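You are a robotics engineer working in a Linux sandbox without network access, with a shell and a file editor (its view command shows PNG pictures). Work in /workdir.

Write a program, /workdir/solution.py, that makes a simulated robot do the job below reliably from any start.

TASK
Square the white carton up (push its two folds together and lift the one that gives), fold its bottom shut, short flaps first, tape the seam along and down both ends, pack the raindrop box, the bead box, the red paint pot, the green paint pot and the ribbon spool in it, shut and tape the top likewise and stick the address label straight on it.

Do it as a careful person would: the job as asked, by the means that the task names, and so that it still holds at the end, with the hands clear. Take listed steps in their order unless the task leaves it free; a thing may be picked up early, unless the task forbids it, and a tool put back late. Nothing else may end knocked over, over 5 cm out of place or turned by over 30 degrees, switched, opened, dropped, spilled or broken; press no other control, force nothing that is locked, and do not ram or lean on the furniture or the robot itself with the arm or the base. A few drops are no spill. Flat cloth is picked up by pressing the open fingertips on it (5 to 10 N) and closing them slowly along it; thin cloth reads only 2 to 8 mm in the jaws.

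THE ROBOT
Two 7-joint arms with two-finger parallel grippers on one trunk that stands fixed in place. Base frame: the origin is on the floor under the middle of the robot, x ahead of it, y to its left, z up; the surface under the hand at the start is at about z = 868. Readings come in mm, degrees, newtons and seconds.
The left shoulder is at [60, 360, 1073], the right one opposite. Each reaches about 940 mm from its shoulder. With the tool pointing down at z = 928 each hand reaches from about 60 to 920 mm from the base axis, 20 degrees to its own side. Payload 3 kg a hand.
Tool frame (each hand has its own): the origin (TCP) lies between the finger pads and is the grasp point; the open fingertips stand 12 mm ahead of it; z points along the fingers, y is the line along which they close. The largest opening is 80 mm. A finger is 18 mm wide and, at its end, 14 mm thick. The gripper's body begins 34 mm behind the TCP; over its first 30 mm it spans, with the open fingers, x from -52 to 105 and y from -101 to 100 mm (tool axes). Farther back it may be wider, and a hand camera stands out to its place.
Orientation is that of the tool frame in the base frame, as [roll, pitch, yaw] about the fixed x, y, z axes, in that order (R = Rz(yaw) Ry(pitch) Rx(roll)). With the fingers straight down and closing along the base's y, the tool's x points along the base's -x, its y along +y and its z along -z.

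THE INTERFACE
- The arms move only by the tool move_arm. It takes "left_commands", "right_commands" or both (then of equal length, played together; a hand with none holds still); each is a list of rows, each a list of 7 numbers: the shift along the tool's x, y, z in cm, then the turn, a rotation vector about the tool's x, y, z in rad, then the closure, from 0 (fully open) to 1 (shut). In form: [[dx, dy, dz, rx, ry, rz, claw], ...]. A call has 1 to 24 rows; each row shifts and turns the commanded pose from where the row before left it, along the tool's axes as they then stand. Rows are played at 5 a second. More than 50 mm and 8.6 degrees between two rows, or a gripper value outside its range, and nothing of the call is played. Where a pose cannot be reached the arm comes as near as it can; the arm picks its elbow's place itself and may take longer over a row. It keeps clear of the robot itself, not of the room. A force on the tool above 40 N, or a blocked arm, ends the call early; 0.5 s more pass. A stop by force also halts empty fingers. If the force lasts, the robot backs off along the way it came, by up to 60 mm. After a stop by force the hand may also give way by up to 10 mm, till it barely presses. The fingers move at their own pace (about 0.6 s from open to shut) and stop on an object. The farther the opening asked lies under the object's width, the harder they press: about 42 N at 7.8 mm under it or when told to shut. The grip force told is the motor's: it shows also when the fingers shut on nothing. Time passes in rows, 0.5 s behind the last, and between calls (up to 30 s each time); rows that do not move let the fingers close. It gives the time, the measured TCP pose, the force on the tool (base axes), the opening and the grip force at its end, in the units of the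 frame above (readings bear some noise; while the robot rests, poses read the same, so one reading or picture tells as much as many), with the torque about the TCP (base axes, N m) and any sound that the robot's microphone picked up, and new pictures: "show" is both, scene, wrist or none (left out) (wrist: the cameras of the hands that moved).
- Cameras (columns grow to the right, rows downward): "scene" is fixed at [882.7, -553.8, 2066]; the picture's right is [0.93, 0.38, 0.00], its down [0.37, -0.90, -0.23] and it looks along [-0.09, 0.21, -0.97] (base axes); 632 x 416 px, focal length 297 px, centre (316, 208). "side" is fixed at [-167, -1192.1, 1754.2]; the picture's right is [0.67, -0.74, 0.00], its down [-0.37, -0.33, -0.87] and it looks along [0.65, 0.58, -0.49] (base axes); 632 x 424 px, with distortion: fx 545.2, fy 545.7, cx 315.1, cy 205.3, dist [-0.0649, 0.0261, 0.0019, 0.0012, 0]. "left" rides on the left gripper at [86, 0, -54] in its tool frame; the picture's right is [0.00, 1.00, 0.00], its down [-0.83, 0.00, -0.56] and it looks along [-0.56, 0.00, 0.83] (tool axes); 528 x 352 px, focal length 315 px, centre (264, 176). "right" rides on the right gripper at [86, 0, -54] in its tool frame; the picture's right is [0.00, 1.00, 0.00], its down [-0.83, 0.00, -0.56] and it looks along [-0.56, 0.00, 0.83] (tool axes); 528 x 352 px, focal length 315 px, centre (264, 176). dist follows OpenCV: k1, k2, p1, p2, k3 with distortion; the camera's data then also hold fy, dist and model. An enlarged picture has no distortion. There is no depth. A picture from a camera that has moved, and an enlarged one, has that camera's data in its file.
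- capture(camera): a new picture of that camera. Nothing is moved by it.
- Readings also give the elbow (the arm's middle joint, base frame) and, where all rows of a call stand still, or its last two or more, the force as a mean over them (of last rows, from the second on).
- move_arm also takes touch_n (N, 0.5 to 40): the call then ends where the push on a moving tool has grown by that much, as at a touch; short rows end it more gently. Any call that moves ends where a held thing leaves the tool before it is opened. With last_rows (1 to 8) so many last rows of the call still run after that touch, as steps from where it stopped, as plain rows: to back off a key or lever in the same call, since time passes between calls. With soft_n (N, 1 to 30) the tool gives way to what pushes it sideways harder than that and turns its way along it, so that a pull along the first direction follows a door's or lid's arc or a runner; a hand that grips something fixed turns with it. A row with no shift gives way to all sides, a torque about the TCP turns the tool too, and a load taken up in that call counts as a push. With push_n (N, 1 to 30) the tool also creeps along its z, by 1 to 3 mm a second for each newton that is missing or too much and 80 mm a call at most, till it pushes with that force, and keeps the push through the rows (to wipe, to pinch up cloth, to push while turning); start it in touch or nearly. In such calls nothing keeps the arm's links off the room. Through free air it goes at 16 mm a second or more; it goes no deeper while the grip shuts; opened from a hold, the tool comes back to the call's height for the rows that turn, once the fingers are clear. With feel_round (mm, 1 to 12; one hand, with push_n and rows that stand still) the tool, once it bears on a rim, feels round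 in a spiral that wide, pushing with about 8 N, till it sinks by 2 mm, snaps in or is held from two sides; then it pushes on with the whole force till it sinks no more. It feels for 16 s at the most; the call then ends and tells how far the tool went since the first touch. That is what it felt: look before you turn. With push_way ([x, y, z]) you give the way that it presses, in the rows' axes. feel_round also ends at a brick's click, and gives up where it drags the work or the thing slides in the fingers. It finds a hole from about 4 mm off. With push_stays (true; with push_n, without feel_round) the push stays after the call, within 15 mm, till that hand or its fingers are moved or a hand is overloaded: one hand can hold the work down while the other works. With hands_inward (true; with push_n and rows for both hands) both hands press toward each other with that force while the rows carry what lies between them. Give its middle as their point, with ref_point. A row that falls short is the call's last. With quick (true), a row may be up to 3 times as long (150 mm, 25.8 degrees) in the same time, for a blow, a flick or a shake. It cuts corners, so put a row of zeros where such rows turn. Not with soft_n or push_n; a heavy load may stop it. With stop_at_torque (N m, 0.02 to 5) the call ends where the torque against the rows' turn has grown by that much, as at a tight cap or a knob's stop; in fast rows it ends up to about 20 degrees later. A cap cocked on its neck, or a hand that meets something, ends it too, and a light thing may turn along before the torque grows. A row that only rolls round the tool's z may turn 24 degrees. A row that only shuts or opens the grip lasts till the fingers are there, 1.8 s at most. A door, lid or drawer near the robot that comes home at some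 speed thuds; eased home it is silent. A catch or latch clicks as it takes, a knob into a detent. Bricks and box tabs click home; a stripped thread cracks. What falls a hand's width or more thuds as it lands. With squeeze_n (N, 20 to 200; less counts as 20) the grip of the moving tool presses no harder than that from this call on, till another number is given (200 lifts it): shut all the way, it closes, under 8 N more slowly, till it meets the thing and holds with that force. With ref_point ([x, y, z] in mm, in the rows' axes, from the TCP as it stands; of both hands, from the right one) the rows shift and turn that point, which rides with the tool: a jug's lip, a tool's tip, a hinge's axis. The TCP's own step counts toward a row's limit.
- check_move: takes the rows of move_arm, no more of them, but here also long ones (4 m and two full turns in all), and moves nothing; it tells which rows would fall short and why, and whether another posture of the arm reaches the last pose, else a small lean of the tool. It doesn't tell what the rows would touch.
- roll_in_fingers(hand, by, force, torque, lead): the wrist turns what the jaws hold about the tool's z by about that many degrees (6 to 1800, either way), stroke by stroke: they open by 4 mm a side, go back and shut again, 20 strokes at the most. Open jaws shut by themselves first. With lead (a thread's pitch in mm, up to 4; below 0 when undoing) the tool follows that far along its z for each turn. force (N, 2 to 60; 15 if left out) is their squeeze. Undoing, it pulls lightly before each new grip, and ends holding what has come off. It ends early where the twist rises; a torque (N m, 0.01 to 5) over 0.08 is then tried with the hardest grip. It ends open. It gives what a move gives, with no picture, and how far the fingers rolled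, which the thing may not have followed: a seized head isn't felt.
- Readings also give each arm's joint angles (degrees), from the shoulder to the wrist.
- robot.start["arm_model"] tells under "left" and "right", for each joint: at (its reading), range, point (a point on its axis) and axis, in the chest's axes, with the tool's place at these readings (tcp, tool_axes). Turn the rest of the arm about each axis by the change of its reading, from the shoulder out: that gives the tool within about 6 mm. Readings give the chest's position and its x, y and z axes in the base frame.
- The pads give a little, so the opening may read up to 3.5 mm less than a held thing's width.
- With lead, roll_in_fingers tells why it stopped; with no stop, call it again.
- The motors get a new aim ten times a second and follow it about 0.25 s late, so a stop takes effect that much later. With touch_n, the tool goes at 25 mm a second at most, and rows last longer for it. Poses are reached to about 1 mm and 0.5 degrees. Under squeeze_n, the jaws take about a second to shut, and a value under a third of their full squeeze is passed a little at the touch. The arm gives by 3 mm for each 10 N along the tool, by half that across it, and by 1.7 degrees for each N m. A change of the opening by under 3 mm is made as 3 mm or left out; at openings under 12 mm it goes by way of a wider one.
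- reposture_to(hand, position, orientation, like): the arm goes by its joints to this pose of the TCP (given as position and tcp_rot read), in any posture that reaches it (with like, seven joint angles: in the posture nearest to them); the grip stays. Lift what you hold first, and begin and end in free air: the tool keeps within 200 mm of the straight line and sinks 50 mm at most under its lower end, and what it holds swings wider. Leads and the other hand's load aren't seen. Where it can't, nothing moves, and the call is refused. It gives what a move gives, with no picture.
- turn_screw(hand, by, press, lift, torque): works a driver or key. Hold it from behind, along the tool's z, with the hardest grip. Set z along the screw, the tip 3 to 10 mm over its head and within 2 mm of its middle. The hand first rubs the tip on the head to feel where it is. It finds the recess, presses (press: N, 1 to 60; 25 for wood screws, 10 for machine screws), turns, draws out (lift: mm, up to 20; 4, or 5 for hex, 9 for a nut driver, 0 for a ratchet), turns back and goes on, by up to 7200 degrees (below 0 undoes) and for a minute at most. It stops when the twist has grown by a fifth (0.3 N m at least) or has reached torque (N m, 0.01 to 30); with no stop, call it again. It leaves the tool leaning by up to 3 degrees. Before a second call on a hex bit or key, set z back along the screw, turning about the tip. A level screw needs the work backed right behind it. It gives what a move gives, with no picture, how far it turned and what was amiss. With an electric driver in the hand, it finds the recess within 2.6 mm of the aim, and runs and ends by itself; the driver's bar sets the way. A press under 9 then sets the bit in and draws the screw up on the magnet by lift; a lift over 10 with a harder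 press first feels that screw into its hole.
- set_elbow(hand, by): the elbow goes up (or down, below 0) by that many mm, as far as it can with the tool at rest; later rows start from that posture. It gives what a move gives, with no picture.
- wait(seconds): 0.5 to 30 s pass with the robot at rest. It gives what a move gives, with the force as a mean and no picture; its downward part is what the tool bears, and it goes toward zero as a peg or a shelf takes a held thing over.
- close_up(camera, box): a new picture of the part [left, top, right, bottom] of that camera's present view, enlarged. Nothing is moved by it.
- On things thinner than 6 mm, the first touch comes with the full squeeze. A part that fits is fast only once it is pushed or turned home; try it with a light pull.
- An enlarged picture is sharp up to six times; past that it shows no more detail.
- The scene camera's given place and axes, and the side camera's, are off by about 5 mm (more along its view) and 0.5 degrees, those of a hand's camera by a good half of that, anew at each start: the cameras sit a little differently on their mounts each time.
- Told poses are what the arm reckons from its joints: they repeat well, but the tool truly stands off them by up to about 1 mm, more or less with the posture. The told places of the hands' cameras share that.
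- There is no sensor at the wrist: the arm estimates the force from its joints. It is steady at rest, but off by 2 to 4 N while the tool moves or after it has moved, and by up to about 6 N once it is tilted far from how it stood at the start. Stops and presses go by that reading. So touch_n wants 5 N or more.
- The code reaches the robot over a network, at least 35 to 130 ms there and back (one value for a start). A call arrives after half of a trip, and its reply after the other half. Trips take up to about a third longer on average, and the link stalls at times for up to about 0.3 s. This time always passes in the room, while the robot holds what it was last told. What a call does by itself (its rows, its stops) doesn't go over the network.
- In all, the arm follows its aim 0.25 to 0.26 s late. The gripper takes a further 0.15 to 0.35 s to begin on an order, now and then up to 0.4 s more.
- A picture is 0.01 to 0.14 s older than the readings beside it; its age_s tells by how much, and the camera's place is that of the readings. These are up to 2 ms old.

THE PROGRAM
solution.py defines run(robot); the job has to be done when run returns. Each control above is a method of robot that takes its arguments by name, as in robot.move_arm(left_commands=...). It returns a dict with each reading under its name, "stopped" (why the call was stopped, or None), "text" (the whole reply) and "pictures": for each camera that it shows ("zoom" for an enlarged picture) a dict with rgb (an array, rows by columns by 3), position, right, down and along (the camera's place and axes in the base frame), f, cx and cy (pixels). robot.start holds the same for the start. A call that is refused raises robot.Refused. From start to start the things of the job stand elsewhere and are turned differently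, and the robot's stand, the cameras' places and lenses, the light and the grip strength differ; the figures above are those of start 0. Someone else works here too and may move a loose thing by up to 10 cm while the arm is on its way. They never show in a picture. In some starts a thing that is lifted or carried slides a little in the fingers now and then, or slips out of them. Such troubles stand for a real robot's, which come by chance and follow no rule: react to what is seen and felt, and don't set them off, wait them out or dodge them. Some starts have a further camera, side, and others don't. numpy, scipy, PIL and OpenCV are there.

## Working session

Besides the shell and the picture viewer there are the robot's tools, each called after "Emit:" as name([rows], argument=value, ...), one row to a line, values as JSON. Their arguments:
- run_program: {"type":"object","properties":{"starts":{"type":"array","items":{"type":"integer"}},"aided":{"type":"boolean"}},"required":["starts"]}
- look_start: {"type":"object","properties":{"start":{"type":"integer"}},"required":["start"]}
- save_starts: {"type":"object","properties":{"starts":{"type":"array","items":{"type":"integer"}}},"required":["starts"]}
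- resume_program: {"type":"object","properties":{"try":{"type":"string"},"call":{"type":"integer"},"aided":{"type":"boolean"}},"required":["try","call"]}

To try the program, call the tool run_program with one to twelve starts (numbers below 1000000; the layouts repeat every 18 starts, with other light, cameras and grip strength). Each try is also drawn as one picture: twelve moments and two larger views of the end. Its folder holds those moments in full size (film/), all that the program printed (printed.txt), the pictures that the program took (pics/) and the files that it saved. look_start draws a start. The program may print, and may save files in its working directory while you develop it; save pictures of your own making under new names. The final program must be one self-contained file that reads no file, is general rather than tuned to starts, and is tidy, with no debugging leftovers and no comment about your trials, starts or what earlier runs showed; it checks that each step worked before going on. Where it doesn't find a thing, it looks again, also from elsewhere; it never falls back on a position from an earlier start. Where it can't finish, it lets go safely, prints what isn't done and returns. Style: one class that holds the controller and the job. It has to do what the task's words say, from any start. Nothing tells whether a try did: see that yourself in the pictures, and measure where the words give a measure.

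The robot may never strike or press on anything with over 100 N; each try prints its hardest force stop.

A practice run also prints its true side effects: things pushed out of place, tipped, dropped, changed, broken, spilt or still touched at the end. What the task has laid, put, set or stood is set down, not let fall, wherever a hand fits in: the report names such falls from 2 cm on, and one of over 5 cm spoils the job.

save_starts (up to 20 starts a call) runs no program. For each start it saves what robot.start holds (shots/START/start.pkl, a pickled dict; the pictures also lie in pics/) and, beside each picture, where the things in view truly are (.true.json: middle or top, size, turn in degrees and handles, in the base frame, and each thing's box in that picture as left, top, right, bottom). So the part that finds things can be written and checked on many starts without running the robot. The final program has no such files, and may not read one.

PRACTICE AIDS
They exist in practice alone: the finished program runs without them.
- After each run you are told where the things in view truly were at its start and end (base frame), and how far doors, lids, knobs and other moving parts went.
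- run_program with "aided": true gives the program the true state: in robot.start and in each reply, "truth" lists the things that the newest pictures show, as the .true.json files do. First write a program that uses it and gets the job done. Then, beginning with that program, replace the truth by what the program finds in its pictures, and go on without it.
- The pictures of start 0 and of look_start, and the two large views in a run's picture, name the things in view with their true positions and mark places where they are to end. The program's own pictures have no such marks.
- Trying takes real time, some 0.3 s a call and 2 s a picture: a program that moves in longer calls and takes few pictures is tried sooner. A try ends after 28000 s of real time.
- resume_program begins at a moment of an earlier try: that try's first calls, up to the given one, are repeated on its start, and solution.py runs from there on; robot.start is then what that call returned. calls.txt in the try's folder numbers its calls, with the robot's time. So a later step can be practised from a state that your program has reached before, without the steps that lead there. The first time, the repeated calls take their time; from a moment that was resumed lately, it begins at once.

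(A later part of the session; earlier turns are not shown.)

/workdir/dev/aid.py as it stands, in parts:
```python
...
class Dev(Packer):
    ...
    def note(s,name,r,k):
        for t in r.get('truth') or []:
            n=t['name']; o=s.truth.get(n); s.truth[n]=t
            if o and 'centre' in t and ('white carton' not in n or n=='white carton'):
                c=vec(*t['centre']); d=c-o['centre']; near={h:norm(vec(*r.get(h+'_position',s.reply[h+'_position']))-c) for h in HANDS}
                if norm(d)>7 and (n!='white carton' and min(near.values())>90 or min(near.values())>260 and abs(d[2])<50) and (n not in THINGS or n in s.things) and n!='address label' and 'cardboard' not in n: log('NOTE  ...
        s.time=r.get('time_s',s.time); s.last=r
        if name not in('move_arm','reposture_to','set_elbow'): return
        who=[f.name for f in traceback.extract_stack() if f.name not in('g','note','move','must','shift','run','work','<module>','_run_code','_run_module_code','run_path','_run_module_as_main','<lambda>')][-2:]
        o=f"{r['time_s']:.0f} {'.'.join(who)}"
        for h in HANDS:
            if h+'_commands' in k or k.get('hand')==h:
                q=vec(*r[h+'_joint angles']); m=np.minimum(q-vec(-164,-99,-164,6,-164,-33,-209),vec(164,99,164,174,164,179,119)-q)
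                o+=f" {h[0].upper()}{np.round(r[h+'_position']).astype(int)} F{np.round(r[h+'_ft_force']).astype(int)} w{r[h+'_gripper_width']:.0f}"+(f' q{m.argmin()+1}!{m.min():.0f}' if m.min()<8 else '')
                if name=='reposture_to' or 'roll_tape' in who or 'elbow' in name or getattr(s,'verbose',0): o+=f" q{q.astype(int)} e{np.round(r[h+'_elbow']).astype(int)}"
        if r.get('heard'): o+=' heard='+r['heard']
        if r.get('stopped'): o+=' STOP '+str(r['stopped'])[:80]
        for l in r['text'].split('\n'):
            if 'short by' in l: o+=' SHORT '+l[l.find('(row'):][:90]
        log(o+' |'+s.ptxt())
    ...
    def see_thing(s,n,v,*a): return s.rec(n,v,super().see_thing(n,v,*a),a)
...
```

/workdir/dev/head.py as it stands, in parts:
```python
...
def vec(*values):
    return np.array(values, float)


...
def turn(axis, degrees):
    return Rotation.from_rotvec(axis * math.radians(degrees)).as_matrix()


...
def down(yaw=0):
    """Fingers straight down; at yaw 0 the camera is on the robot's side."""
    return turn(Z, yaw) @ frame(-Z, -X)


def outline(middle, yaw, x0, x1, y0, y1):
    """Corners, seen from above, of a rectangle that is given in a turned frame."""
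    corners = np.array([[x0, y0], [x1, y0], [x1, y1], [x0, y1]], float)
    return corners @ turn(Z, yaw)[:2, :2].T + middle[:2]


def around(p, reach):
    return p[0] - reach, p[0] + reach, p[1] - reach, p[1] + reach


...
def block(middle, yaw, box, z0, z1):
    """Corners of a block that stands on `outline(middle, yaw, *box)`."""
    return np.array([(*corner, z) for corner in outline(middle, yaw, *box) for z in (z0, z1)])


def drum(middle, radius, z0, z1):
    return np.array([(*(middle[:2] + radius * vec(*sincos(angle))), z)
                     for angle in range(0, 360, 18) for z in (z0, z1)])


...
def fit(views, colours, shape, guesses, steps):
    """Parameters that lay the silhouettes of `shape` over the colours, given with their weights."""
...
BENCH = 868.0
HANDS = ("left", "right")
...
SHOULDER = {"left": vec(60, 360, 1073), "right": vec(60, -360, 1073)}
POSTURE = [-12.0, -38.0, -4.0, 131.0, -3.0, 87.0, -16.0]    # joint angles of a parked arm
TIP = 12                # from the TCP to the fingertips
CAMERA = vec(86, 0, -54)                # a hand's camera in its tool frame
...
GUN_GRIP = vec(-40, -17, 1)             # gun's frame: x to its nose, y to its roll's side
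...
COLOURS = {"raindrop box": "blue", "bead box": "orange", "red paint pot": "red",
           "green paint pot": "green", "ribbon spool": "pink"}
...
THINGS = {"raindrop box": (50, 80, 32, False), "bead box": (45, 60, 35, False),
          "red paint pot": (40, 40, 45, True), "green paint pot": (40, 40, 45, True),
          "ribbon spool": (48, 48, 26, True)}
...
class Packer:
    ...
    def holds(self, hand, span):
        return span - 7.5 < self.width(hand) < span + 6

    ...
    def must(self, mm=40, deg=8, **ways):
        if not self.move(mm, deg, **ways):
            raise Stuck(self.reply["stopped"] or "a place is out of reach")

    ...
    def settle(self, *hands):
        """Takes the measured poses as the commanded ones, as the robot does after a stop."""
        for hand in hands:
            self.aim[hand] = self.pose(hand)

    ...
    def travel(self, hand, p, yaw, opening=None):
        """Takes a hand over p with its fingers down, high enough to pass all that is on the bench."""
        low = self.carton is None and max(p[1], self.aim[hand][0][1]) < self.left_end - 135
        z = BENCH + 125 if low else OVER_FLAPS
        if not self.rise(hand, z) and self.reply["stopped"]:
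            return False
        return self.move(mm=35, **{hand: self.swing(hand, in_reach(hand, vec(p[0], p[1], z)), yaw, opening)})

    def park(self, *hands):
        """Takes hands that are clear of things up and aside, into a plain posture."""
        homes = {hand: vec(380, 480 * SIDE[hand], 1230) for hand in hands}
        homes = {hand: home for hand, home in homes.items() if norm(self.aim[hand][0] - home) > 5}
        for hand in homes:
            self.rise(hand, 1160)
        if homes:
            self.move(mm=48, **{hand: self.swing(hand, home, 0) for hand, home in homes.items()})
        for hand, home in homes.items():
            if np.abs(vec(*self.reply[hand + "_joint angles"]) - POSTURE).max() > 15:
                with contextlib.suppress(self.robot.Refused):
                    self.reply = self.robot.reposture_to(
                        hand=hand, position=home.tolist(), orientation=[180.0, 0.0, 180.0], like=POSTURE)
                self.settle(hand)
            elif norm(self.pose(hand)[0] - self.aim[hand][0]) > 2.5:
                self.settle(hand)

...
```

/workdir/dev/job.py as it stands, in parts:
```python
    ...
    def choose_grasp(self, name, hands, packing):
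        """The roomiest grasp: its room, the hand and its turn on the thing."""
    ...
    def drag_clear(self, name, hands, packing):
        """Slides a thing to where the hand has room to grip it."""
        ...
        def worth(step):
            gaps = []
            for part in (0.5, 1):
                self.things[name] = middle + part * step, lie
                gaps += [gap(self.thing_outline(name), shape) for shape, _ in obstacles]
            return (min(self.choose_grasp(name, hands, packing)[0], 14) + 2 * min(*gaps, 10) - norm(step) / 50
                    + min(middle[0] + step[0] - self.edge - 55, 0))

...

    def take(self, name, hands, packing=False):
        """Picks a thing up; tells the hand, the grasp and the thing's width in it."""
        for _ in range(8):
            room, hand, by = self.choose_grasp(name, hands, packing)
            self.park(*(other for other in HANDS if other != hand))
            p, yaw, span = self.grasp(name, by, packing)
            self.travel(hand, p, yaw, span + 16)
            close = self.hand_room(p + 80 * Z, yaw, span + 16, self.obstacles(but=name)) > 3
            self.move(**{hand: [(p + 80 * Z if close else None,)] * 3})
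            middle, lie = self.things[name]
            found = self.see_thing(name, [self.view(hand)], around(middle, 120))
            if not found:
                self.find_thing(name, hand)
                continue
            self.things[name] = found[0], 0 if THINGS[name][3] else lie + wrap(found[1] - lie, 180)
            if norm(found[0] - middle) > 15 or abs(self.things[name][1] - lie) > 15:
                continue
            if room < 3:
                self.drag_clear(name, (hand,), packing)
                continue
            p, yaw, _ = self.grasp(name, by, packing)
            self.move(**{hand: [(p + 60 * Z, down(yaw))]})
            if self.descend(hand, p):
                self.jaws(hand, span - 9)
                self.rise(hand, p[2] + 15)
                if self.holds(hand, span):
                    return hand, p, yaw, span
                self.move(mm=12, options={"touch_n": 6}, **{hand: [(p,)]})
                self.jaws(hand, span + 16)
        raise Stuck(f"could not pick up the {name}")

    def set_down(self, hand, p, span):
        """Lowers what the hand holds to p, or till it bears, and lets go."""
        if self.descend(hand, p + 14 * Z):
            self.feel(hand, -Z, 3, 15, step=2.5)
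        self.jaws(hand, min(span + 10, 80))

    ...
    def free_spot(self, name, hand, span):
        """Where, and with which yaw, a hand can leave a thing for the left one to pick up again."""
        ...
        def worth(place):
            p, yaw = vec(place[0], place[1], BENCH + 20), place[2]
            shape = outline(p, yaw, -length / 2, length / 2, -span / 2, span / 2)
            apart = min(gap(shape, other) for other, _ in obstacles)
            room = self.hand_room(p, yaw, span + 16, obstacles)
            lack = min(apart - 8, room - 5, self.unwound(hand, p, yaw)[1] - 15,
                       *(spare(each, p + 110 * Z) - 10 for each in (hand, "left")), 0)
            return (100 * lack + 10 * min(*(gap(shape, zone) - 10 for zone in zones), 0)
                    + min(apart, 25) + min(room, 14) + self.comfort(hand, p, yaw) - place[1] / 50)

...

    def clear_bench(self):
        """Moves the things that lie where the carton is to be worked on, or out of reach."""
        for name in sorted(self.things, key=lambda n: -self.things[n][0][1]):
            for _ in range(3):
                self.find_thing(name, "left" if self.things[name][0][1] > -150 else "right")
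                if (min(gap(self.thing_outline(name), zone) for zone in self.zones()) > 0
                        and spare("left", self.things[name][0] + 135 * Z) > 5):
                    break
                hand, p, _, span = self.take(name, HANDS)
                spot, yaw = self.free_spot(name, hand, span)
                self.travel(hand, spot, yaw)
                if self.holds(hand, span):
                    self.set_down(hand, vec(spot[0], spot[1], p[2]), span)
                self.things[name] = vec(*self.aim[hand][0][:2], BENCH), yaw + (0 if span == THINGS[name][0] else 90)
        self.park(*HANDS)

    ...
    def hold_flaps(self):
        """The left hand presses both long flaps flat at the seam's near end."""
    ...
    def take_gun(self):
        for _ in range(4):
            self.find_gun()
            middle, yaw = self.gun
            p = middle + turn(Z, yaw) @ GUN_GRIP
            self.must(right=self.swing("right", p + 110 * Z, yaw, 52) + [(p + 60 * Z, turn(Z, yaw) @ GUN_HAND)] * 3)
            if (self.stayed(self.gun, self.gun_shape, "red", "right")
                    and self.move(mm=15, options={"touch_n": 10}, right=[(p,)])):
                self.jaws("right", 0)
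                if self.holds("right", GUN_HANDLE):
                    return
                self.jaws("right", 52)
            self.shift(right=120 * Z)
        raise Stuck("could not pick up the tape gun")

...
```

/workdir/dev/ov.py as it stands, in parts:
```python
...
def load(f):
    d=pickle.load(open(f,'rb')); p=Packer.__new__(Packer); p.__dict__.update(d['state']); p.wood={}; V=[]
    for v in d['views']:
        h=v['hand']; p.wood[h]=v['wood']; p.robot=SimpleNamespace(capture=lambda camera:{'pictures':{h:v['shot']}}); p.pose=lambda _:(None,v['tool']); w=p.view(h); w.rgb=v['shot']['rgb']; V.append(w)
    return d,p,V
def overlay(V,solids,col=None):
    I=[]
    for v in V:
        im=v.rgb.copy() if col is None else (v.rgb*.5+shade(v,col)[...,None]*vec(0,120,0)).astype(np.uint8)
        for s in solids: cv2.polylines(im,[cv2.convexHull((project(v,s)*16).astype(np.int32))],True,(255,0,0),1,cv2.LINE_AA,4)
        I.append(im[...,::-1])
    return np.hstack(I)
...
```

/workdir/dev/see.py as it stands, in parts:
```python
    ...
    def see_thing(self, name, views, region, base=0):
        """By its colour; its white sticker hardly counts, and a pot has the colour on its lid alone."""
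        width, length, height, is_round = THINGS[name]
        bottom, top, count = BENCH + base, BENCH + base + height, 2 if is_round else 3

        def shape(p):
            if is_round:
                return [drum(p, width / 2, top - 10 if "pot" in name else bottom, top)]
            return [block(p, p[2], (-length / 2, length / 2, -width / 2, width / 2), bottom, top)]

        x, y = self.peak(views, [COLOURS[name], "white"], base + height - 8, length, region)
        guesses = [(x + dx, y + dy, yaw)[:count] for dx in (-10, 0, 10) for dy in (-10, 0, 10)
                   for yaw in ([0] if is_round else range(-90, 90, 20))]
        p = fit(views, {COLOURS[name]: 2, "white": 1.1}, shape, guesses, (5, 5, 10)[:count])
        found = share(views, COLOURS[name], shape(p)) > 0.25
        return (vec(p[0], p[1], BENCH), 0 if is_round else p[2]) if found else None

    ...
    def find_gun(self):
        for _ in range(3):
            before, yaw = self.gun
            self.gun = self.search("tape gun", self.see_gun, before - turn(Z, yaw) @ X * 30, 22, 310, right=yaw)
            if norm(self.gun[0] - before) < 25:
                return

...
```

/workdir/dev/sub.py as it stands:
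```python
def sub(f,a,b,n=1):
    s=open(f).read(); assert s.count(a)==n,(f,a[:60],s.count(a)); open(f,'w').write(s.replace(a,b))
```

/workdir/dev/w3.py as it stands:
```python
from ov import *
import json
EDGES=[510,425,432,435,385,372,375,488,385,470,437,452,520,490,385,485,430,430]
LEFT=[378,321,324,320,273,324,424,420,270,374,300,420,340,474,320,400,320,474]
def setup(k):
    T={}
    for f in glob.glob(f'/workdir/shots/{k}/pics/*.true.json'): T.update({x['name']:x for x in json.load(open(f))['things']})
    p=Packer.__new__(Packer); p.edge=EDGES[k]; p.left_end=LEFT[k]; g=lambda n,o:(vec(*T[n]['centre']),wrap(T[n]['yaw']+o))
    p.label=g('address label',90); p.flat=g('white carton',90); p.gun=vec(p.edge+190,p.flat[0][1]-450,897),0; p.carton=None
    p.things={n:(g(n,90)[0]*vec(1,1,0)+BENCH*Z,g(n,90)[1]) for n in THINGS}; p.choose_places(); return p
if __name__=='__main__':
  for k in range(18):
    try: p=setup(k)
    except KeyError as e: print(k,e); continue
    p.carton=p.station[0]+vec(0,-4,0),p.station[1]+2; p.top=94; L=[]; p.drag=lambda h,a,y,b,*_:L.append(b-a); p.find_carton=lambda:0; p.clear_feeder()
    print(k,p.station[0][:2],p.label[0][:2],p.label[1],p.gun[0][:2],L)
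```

```bash
cd /workdir/dev; ./G 075_start36 aside | cut -d'|' -f1 | grep -v "park\|search.look" | cut -c1-150 | sed -n 1,90p; ./G 075_start36 erect shut | grep "SEE\|set_down"| cut -c1-150
```

```text
== aside t=615.0
SEE red paint pot 1 [-2.4 0.8 -0. ] (array([603.6, 247.8]), 0.0)
SEE bead box 1 [0.4 0.5 0.1] (array([681.4, 227.5]), -9.9)
SEE green paint pot 1 [-3.6 1.2 -0. ] (array([763.4, 184.2]), 0.0)
SEE raindrop box 1 [-2.9 1.7 0.9] (array([569.1, 182.7]), -89.1)
SEE ribbon spool 1 [-2.8 1. 0. ] (array([627.2, 166. ]), 0.0)
SEE carton 2 [-0.6 0.6 -1. ] (array([644.1, -125.6]), 9.0)
SKEW 0.5 [0. 0. 0. 0.] C[627 -26 915] y10 t90 lb90 bb90 fb90 rb90 lw90
650 attempt.grip_flaps L[682 -16 1096] F[-1 0 1] w44 
651 attempt.grip_flaps L[682 -16 1096] F[-1 0 0] w44 
652 attempt.grip_flaps L[682 -16 1032] F[1 -1 1] w44 
655 attempt.grip_flaps R[606 -234 1095] F[-2 -2 -1] w44 
657 attempt.grip_flaps R[606 -234 1031] F[0 -1 -1] w44 
663 <genexpr>.feel R[606 -235 1027] F[-1 -2 5] w44 
666 attempt.grip_flaps L[682 -16 1028] F[0 1 4] w3 R[607 -235 1027] F[-3 -3 5] w3 
671 attempt.carry_by_flaps L[552 8 1040] F[-1 2 0] w3 R[728 -142 1039] F[0 -5 0] w3 
672 attempt.carry_by_flaps L[537 11 1040] F[1 0 0] w3 R[739 -100 1039] F[0 -3 0] w3 
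674 attempt.carry_by_flaps L[536 10 1028] F[-2 1 4] w3 R[740 -100 1028] F[2 -3 2] w3 
676 place_carton L[537 10 1028] F[0 1 3] w44 R[739 -100 1028] F[0 -2 3] w44 
677 place_carton R[739 -100 1101] F[0 -1 -1] w44 
682 place_carton L[537 10 1102] F[1 0 -1] w44 
SEE carton 2 [-0.5 1.2 0.3] (array([637.2, -43.8]), 90.3)
SKEW 0.0 [0. 0. 0. 0.] C[536 -45 915] y90 t90 lb90 bb90 fb90 rb90 lw90
== pack t=691.9
696 take.travel L[569 196 1113] F[0 1 -1] w66 
697 put_in.take L[569 197 981] F[1 -1 0] w66 
SEE raindrop box 1 [-1.1 -0.6 -0.1] (array([570.9, 180.4]), -90.1)
699 travel.rise L[569 197 1113] F[1 0 -1] w66 
701 drag.travel L[571 180 1114] F[-1 0 -1] w8 
703 drag.descend L[571 180 980] F[0 -1 0] w8 
706 drag.descend L[572 181 919] F[-1 -1 1] w8 
714 drag.feel L[572 180 912] F[-2 1 11] w8 
716 drag_clear.drag L[573 127 912] F[-1 4 8] w8 
718 drag.rise L[571 125 1012] F[1 0 -1] w8 
720 travel.rise L[572 125 1114] F[0 1 -1] w8 
721 take.travel L[571 139 1114] F[0 -1 -1] w66 
722 put_in.take L[571 139 982] F[1 2 0] w66 
SEE raindrop box 1 [-0.9 0.8 0.2] (array([572.1, 131.8]), -90.8)
725 travel.rise L[572 140 1115] F[0 -1 0] w66 
726 drag.travel L[572 132 1114] F[0 0 -1] w9 
728 drag.descend L[573 132 980] F[1 -1 0] w9 
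731 drag.descend L[572 131 920] F[2 -1 0] w9 
740 drag.feel L[572 131 912] F[-2 1 9] w9 
742 drag_clear.drag L[573 185 912] F[0 -4 6] w9 
744 drag.rise L[573 188 1012] F[1 0 -1] w9 
746 travel.rise L[572 187 1114] F[0 0 1] w9 
747 take.travel L[573 200 1114] F[1 -1 0] w66 
749 put_in.take L[573 201 982] F[0 0 1] w66 
SEE raindrop box 1 [-0.9 -0.8 0.1] (array([573.1, 184.2]), -90.9)
751 travel.rise L[573 202 1114] F[0 -1 -4] w66 
753 drag.travel L[573 184 1114] F[-3 2 -1] w8 
755 drag.descend L[574 184 980] F[-2 -2 1] w8 
758 drag.descend L[574 184 920] F[-1 1 2] w8 
768 drag.feel L[574 184 912] F[-1 1 11] w8 
769 drag_clear.drag L[549 169 912] F[2 0 7] w8 
770 drag.rise L[548 169 1012] F[1 -2 -2] w8 
772 travel.rise L[548 169 1114] F[0 -1 -2] w8 
774 take.travel L[548 183 1113] F[0 -1 0] w66 
776 put_in.take L[548 183 982] F[0 -1 2] w66 
SEE raindrop box 1 [-14.2 14. -89. ] (array([540.8, 188. ]), -0.0)
778 travel.rise L[548 183 1114] F[0 0 -2] w66 
781 take.travel L[527 188 1113] F[1 -1 0] w66 
783 put_in.take L[528 187 982] F[-1 -1 1] w66 
SEE raindrop box 1 [0.2 -0.8 0.1] (array([555.2, 173.2]), -90.9)
785 travel.rise L[527 188 1114] F[0 -1 -2] w66 
788 take.travel L[556 188 1114] F[0 -2 1] w66 
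790 put_in.take L[556 187 982] F[0 -1 0] w66 
SEE raindrop box 1 [-14.1 13.6 -88.8] (array([540.9, 187.6]), 0.2)
792 travel.rise L[556 188 1114] F[0 -1 -2] w66 
795 take.travel L[528 188 1113] F[1 0 1] w66 
796 put_in.take L[527 188 982] F[0 0 -1] w66 
SEE raindrop box 1 [0.2 0.3 0.7] (array([555.2, 174.3]), -90.3)
798 travel.rise L[527 188 1114] F[0 0 -2] w66 
801 take.travel L[556 188 1113] F[-1 1 1] w66 
803 put_in.take L[556 189 981] F[0 1 0] w66 
SEE raindrop box 1 [-14.2 13.6 -89.5] (array([540.8, 187.6]), -0.5)
NOTE setback could not pick up the raindrop box
805 pack.rise L[555 189 1114] F[1 -1 -1] w66 
806 lies_inside.lies_inside L[555 189 1114] F[0 -1 -1] w66 
809 lies_inside.travel L[638 -44 1113] F[-1 2 0] w80 
810 lies_inside.lies_inside L[638 -44 1113] F[-1 0 -1] w80 
816 lies_inside.travel L[638 -44 1114] F[-1 0 1] w80 
817 lies_inside.lies_inside L[638 -43 1114] F[-1 0 0] w80 
NOTE not inside raindrop box [218.2 81. 16. ] -1.0 0
SEE carton 2 [-1.1 1.8 0.3] (array([636.6, -44.2]), 90.3)
SKEW 0.1 [0. 0. 0. 0.] C[536 -46 915] y90 t90 lb90 bb90 fb90 rb90 lw90
834 take.travel L[528 188 1112] F[0 -2 0] w66 
837 put_in.take L[527 187 981] F[0 0 1] w66 
SEE raindrop box 1 [-0.9 -0.5 1.1] (array([554.1, 173.5]), -89.9)
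839 travel.rise L[527 188 1113] F[-1 -1 -2] w66 
SEE red paint pot 1 [-1.7 0.9 -0. ] (array([604.3, 247.9]), 0.0)
SEE bead box 1 [0.1 0.4 0.2] (array([681.1, 227.4]), -9.8)
SEE green paint pot 1 [-3.5 1.1 -0. ] (array([763.5, 184.1]), 0.0)
SEE raindrop box 1 [-1.1 -0.4 0.3] (array([725.9, -8.4]), -23.7)
SEE raindrop box 1 [-1.5 -0.2 0.3] (array([725.5, -8.2]), -23.7)
50 set_down.descend R[571 180 965] F[0 -2 0] w49 
52 set_down.descend R[572 180 905] F[-1 -2 1] w49 
58 set_down.feel R[572 180 891] F[-2 -2 3] w49 
59 set_down.jaws R[572 180 890] F[-1 -1 0] w60 
SEE raindrop box 1 [-1.2 2.2 -0.4] (array([570.8, 183.2]), -90.4)
SEE ribbon spool 1 [2.8 -1.5 0. ] (array([633.8, -24.5]), 0.0)
SEE ribbon spool 1 [2. -0.2 0. ] (array([633. , -23.2]), 0.0)
96 set_down.descend R[632 164 960] F[-1 -2 1] w47 
99 set_down.descend R[631 165 900] F[-1 -1 1] w47 
103 set_down.feel R[632 165 887] F[0 -1 4] w47 
105 set_down.jaws R[632 165 885] F[0 -2 -1] w58 
SEE ribbon spool 1 [-2.6 1.2 0. ] (array([627.4, 166.2]), 0.0)
SEE flat 2 [-4. -2. 0.4] (array([707., -181.]), 0.4)
SEE flat 2 [-3.4 -1.1 1. ] (array([627.6, -143.8]), 0.0)
```

```bash
cd /workdir/dev; cat w4.py; cat pv.py; cat ov.py; ls ../runs/075_start36/v*raindrop*
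```

```text
from w3 import *
import sys
for k in ([int(a) for a in sys.argv[1:]] or range(18)):
    try: p=setup(k)
    except KeyError as e: print(k,e); continue
    L=[]; t=time.time()
    p.find_thing=lambda n,h:0; p.park=lambda *a:0; p.travel=lambda *a:1; p.holds=lambda *a:1; p.set_down=lambda *a:0; p.drag=lambda h,a,y,b,*_:L.append(f'drag{(b-a)[:2]}')
    def take(name,hands,packing=False):
        for _ in range(3):
            room,hand,by=p.choose_grasp(name,hands,packing)
            if room>=3: break
            p.drag_clear(name,(hand,),packing)
        q,yaw,span=p.grasp(name,by,packing); L.append(f'{name.split()[0]}:{hand[0]}{room:.0f}'+(f'!reach{spare(hand,q+90*Z):.0f}' if spare(hand,q+90*Z)<5 else '')); return hand,q,yaw,span
    p.take=take; p.clear_bench(); L.append('|'); 
    z={n.split()[0]:int(min(gap(p.thing_outline(n),s) for s in p.zones())) for n in p.things}
    im=np.full((700,1300,3),255,np.uint8); P=lambda o,c:cv2.polylines(im,[np.array([(600-b,1000-a) for a,b in o],np.int32)],True,c,2)
    for s in p.zones(): P(s,(200,200,200))
    for s,_ in p.obstacles(): P(s,(0,0,255))
    cv2.imwrite(f'/workdir/pics/l{k:02d}.png',im[:,100:1000])
    p.carton=p.packing
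    for n in THINGS: take(n,('left',),True); del p.things[n]
    print(k,' '.join(L),{a:b for a,b in z.items() if b<5},round(time.time()-t))
# pv.py run file... : sheet of the recorded hand views
import sys,glob,pickle,cv2,numpy as np
from types import SimpleNamespace
I=[]
for a in sys.argv[2:]:
  for f in sorted(glob.glob(f'/workdir/runs/{sys.argv[1]}*/{a}.pkl')):
    for v in pickle.load(open(f,'rb'))['views']:
        im=v['shot']['rgb'][...,::-1].copy(); cv2.putText(im,f[14:-4],(3,345),0,.45,(0,255,255),1); I.append(im)
while len(I)%3: I.append(I[0]*0)
cv2.imwrite('/workdir/pics/s.png',np.vstack([np.hstack(I[i:i+3]) for i in range(0,len(I),3)]))
import pickle,glob,sys,time
exec(open('head.py').read()+open('job.py').read()+open('job2.py').read()+open('see.py').read())
np.set_printoptions(precision=1,suppress=True,linewidth=200)
def load(f):
    d=pickle.load(open(f,'rb')); p=Packer.__new__(Packer); p.__dict__.update(d['state']); p.wood={}; V=[]
    for v in d['views']:
        h=v['hand']; p.wood[h]=v['wood']; p.robot=SimpleNamespace(capture=lambda camera:{'pictures':{h:v['shot']}}); p.pose=lambda _:(None,v['tool']); w=p.view(h); w.rgb=v['shot']['rgb']; V.append(w)
    return d,p,V
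def overlay(V,solids,col=None):
    I=[]
    for v in V:
        im=v.rgb.copy() if col is None else (v.rgb*.5+shade(v,col)[...,None]*vec(0,120,0)).astype(np.uint8)
        for s in solids: cv2.polylines(im,[cv2.convexHull((project(v,s)*16).astype(np.int32))],True,(255,0,0),1,cv2.LINE_AA,4)
        I.append(im[...,::-1])
    return np.hstack(I)
if __name__=='__main__':
  kind=sys.argv[1]; E=[]
  for f in sorted(sum((glob.glob(f'/workdir/runs/{r}*/v*_{kind}*.pkl') for r in sys.argv[2:]),[])):
    d,p,V=load(f); c,yaw=d['true']; t=time.time(); per=360
    if c is None: continue
    if kind=='carton': p.flaps=d['args'][0]; r=p.see_carton(V); x=r and (round(r[1],1),r[2]); r=r and r[0]; per=180; x=(p.flaps[:1],p.top,x)
    elif d['kind'] in THINGS: r=p.see_thing(d['kind'],V,*d['args']); per=.01 if THINGS[d['kind']][3] else 180; x=len(V)
    else: r=getattr(p,'see_'+kind)(V); x=len(V)
    e=vec(*(r[0]-c)[:2],wrap(r[1]-yaw,per)) if r else vec(99,99,99); E.append(e)
    if np.abs(e*(1,1,2)).max()>3.5: print(f[14:],e,x,round(time.time()-t,1))
  E=np.array(E); ok=np.abs(E).max(1)<15; print(len(E),'mean',E[ok].mean(0),'sd',E[ok].std(0))
../runs/075_start36/v004_raindropbox.pkl
../runs/075_start36/v012_raindropbox.pkl
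../runs/075_start36/v013_raindropbox.pkl
../runs/075_start36/v014_raindropbox.pkl
../runs/075_start36/v032_raindropbox.pkl
../runs/075_start36/v036_raindropbox.pkl
../runs/075_start36/v037_raindropbox.pkl
../runs/075_start36/v038_raindropbox.pkl
../runs/075_start36/v039_raindropbox.pkl
../runs/075_start36/v040_raindropbox.pkl
../runs/075_start36/v041_raindropbox.pkl
../runs/075_start36/v042_raindropbox.pkl
../runs/075_start36/v043_raindropbox.pkl
../runs/075_start36/v046_raindropbox.pkl
../runs/075_start36/v047_raindropbox.pkl
../runs/075_start36/v048_raindropbox.pkl
../runs/075_start36/v049_raindropbox.pkl
../runs/075_start36/v050_raindropbox.pkl
../runs/075_start36/v051_raindropbox.pkl
../runs/075_start36/v052_raindropbox.pkl
../runs/075_start36/v053_raindropbox.pkl
../runs/075_start36/v056_raindropbox.pkl
../runs/075_start36/v057_raindropbox.pkl
../runs/075_start36/v058_raindropbox.pkl
../runs/075_start36/v059_raindropbox.pkl
../runs/075_start36/v060_raindropbox.pkl
../runs/075_start36/v061_raindropbox.pkl
../runs/075_start36/v062_raindropbox.pkl
../runs/075_start36/v063_raindropbox.pkl
../runs/075_start36/v066_raindropbox.pkl
../runs/075_start36/v067_raindropbox.pkl
../runs/075_start36/v068_raindropbox.pkl
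../runs/075_start36/v069_raindropbox.pkl
../runs/075_start36/v070_raindropbox.pkl
../runs/075_start36/v071_raindropbox.pkl
../runs/075_start36/v072_raindropbox.pkl
../runs/075_start36/v073_raindropbox.pkl
```

```bash
cd /workdir/dev; cat > v8.py <<'E'
from ov import *
I=[]
for f in sys.argv[1:]:
    d,p,V=load(glob.glob('/workdir/runs/'+f+'*')[0]); n=d['kind']; r=p.see_thing(n,V,*d['args']); w,l,h,rd=THINGS[n]
    S=[drum(r[0],w/2,BENCH+h-10,BENCH+h)] if rd else [block(r[0],r[1],(-l/2,l/2,-w/2,w/2),BENCH,BENCH+h)]
    I.append(np.hstack([overlay(V[:1],S),overlay(V[:1],S,COLOURS[n])])); print(r,d['true'])
cv2.imwrite('/workdir/pics/s.png',np.vstack(I))
E
python3 v8.py 075_start36/v039 075_start36/v040 075_start36/v041
```

```text
(array([540.8, 188. , 868. ]), np.float64(-0.043592556188820214)) (array([555., 174., 884.]), 89.0)
(array([555.2, 173.2, 868. ]), np.float64(-90.87132078227812)) (array([555., 174., 884.]), 89.0)
(array([540.9, 187.6, 868. ]), np.float64(0.2196257851290645)) (array([555., 174., 884.]), 89.0)
```

View /workdir/pics/s.png

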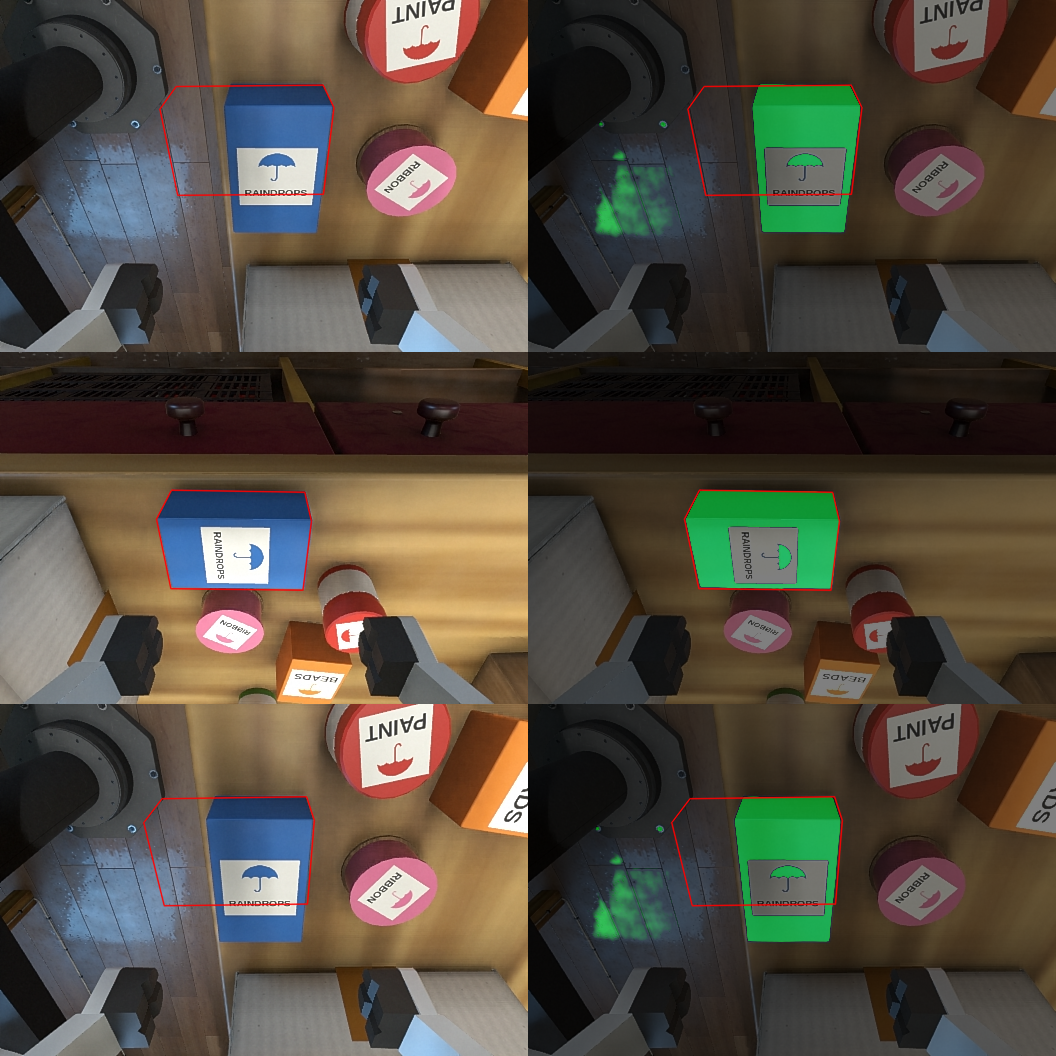

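```bash
cd /workdir/dev; python3 - <<'E'
from sub import sub
sub('see.py','''        p = fit(views, {COLOURS[name]: 2, "white": 1.1}, shape, guesses, (5, 5, 10)[:count])
        found''','''        colours, steps = {COLOURS[name]: 2, "white": 1.1}, (5, 5, 10)[:count]
        p = fit(views, colours, shape, guesses, steps)
        if not is_round:
            crosswise = [(*corner, p[2] + 90) for corner in outline(p, p[2], *around((0, 0), (length - width) / 2))]
            p = fit(views, colours, shape, [p, *crosswise], steps)
        found''')
sub('head.py','''POSTURE = [-12.0, -38.0, -4.0, 131.0, -3.0, 87.0, -16.0]    # joint angles of a parked arm
''','''PARKED = [-12.0, -38.0, -4.0, 131.0, -3.0, 87.0, -16.0]     # joint angles
ELBOW_OUT = [-65.0, 15.0, 35.0, 90.0, -10.0, 77.0, -45.0]   # keeps the taping arm off the other hand
''')
sub('head.py','''            if np.abs(vec(*self.reply[hand + "_joint angles"]) - POSTURE).max() > 15:
                with contextlib.suppress(self.robot.Refused):
                    self.reply = self.robot.reposture_to(
                        hand=hand, position=home.tolist(), orientation=[180.0, 0.0, 180.0], like=POSTURE)
                self.settle(hand)
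''','''            if np.abs(vec(*self.reply[hand + "_joint angles"]) - PARKED).max() > 15:
                self.reposture(hand, home, down(), PARKED)
''')
sub('head.py','''    def park(self, *hands):''','''    def reposture(self, hand, p, R, like):
        angles = Rotation.from_matrix(R).as_euler("xyz", degrees=True)
        with contextlib.suppress(self.robot.Refused):
            self.reply = self.robot.reposture_to(hand=hand, position=p.tolist(), orientation=angles.tolist(), like=like)
        self.settle(hand)

    def park(self, *hands):''')
sub('job.py','''            self.find_gun()
            middle, yaw = self.gun
            p = middle + turn(Z, yaw) @ GUN_GRIP
''','''            self.find_gun()
            self.reposture("right", *self.aim["right"], ELBOW_OUT)
            middle, yaw = self.gun
            p = middle + turn(Z, yaw) @ GUN_GRIP
''')
sub('job.py','''            self.find_gun()
            self.hold_flaps()
''','''            self.find_gun()
            self.must(left=[(vec(640, 80, 1210),)])     # with the arm stretched first, its elbow stays outside
            self.hold_flaps()
''')
sub('job.py','''                    + min(middle[0] + step[0] - self.edge - 55, 0))''','''                    + 10 * min(middle[0] + step[0] - self.edge - 45, 0))''')
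sub('job.py','''    def take(self, name, hands, packing=False):''','''    def in_the_way(self, name, hands):
        """A neighbour that can be picked up and without which there is room to grip the thing for packing."""
        for other in set(self.things) - {name}:
            place = self.things.pop(other)
            room = self.choose_grasp(name, hands, True)[0]
            self.things[other] = place
            if min(room, self.choose_grasp(other, hands, False)[0]) > 4:
                return other
        return None

    def take(self, name, hands, packing=False):''')
sub('job.py','''            if room < 3:
                self.drag_clear(name, (hand,), packing)
                continue
''','''            if room < 3:
                neighbour = packing and self.in_the_way(name, hands)
                if neighbour:
                    self.set_aside(neighbour, hands)
                else:
                    self.drag_clear(name, (hand,), packing)
                continue
''')
sub('job.py','''                    + min(apart, 25) + min(room, 14)''','''                    + min(apart, 42) + min(room, 14)''')
sub('job.py','''                hand, p, _, span = self.take(name, HANDS)
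                spot, yaw = self.free_spot(name, hand, span)
                self.travel(hand, spot, yaw)
                if self.holds(hand, span):
                    self.set_down(hand, vec(spot[0], spot[1], p[2]), span)
                self.things[name] = vec(*self.aim[hand][0][:2], BENCH), yaw + (0 if span == THINGS[name][0] else 90)
''','''                self.set_aside(name, HANDS)
''')
sub('job.py','''    def clear_bench(self):''','''    def set_aside(self, name, hands):
        hand, p, _, span = self.take(name, hands)
        spot, yaw = self.free_spot(name, hand, span)
        self.travel(hand, spot, yaw)
        if self.holds(hand, span):
            self.set_down(hand, vec(spot[0], spot[1], p[2]), span)
        self.things[name] = vec(*self.aim[hand][0][:2], BENCH), yaw + (0 if span == THINGS[name][0] else 90)

    def clear_bench(self):''')
sub('job.py','for other in set(self.things) - {name}:','for other in [each for each in self.things if each != name]:')
sub('aid.py',"if name=='reposture_to' or 'roll_tape' in who or","if name=='reposture_to' or who[-1] in('roll_tape','hold_flaps') or")
E
python3 v8.py 075_start36/v039 075_start36/v040 075_start36/v041; python3 ov.py raindrop 075; python3 ov.py bead 075; python3 b.py Dev label
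```

```text
(array([554.4, 173.9, 868. ]), np.float64(89.25268866380607)) (array([555., 174., 884.]), 89.0)
(array([555.2, 173.2, 868. ]), np.float64(-90.87132078227812)) (array([555., 174., 884.]), 89.0)
(array([554.3, 172.7, 868. ]), np.float64(89.22160791249017)) (array([555., 174., 884.]), 89.0)
075_start19/v004_raindropbox.pkl [3.8 0.4 0.5] 6 0.4
075_start31/v004_raindropbox.pkl [ 5.2 -2.5 -0.3] 6 0.5
075_start31/v012_raindropbox.pkl [ 2.3 -5.  -0.4] 1 0.1
075_start33/v015_raindropbox.pkl [ 5.3 -4.2  0.8] 1 0.1
075_start34/v004_raindropbox.pkl [ 0.7  4.  -0.7] 6 0.3
83 mean [ 0.  -0.1  0. ] sd [1.5 1.4 0.5]
075_start19/v005_beadbox.pkl [4.2 0.  1.1] 6 0.5
075_start20/v009_beadbox.pkl [3.5 0.5 1.1] 1 0.1
075_start27/v005_beadbox.pkl [  7.7  -2.3 -84.2] 6 0.5
075_start29/v005_beadbox.pkl [ 1.3 -1.7 -3.2] 6 0.4
075_start31/v005_beadbox.pkl [ 6.  -1.1  1.4] 6 0.5
075_start32/v005_beadbox.pkl [ 1.9 -0.2  3.2] 6 0.5
075_start33/v005_beadbox.pkl [ 3.7  0.1 -2.2] 6 0.4
075_start33/v012_beadbox.pkl [ 3.7 -2.8  0.5] 1 0.1
075_start33/v030_beadbox.pkl [ 3.8 -2.   0.6] 1 0.1
075_start34/v010_beadbox.pkl [1.8 1.8 2.2] 1 0.1
075_start36/v005_beadbox.pkl [0.4 0.9 3.8] 6 0.3
33 mean [ 1.7 -0.1  0.3] sd [1.5 1.4 1.4]
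```

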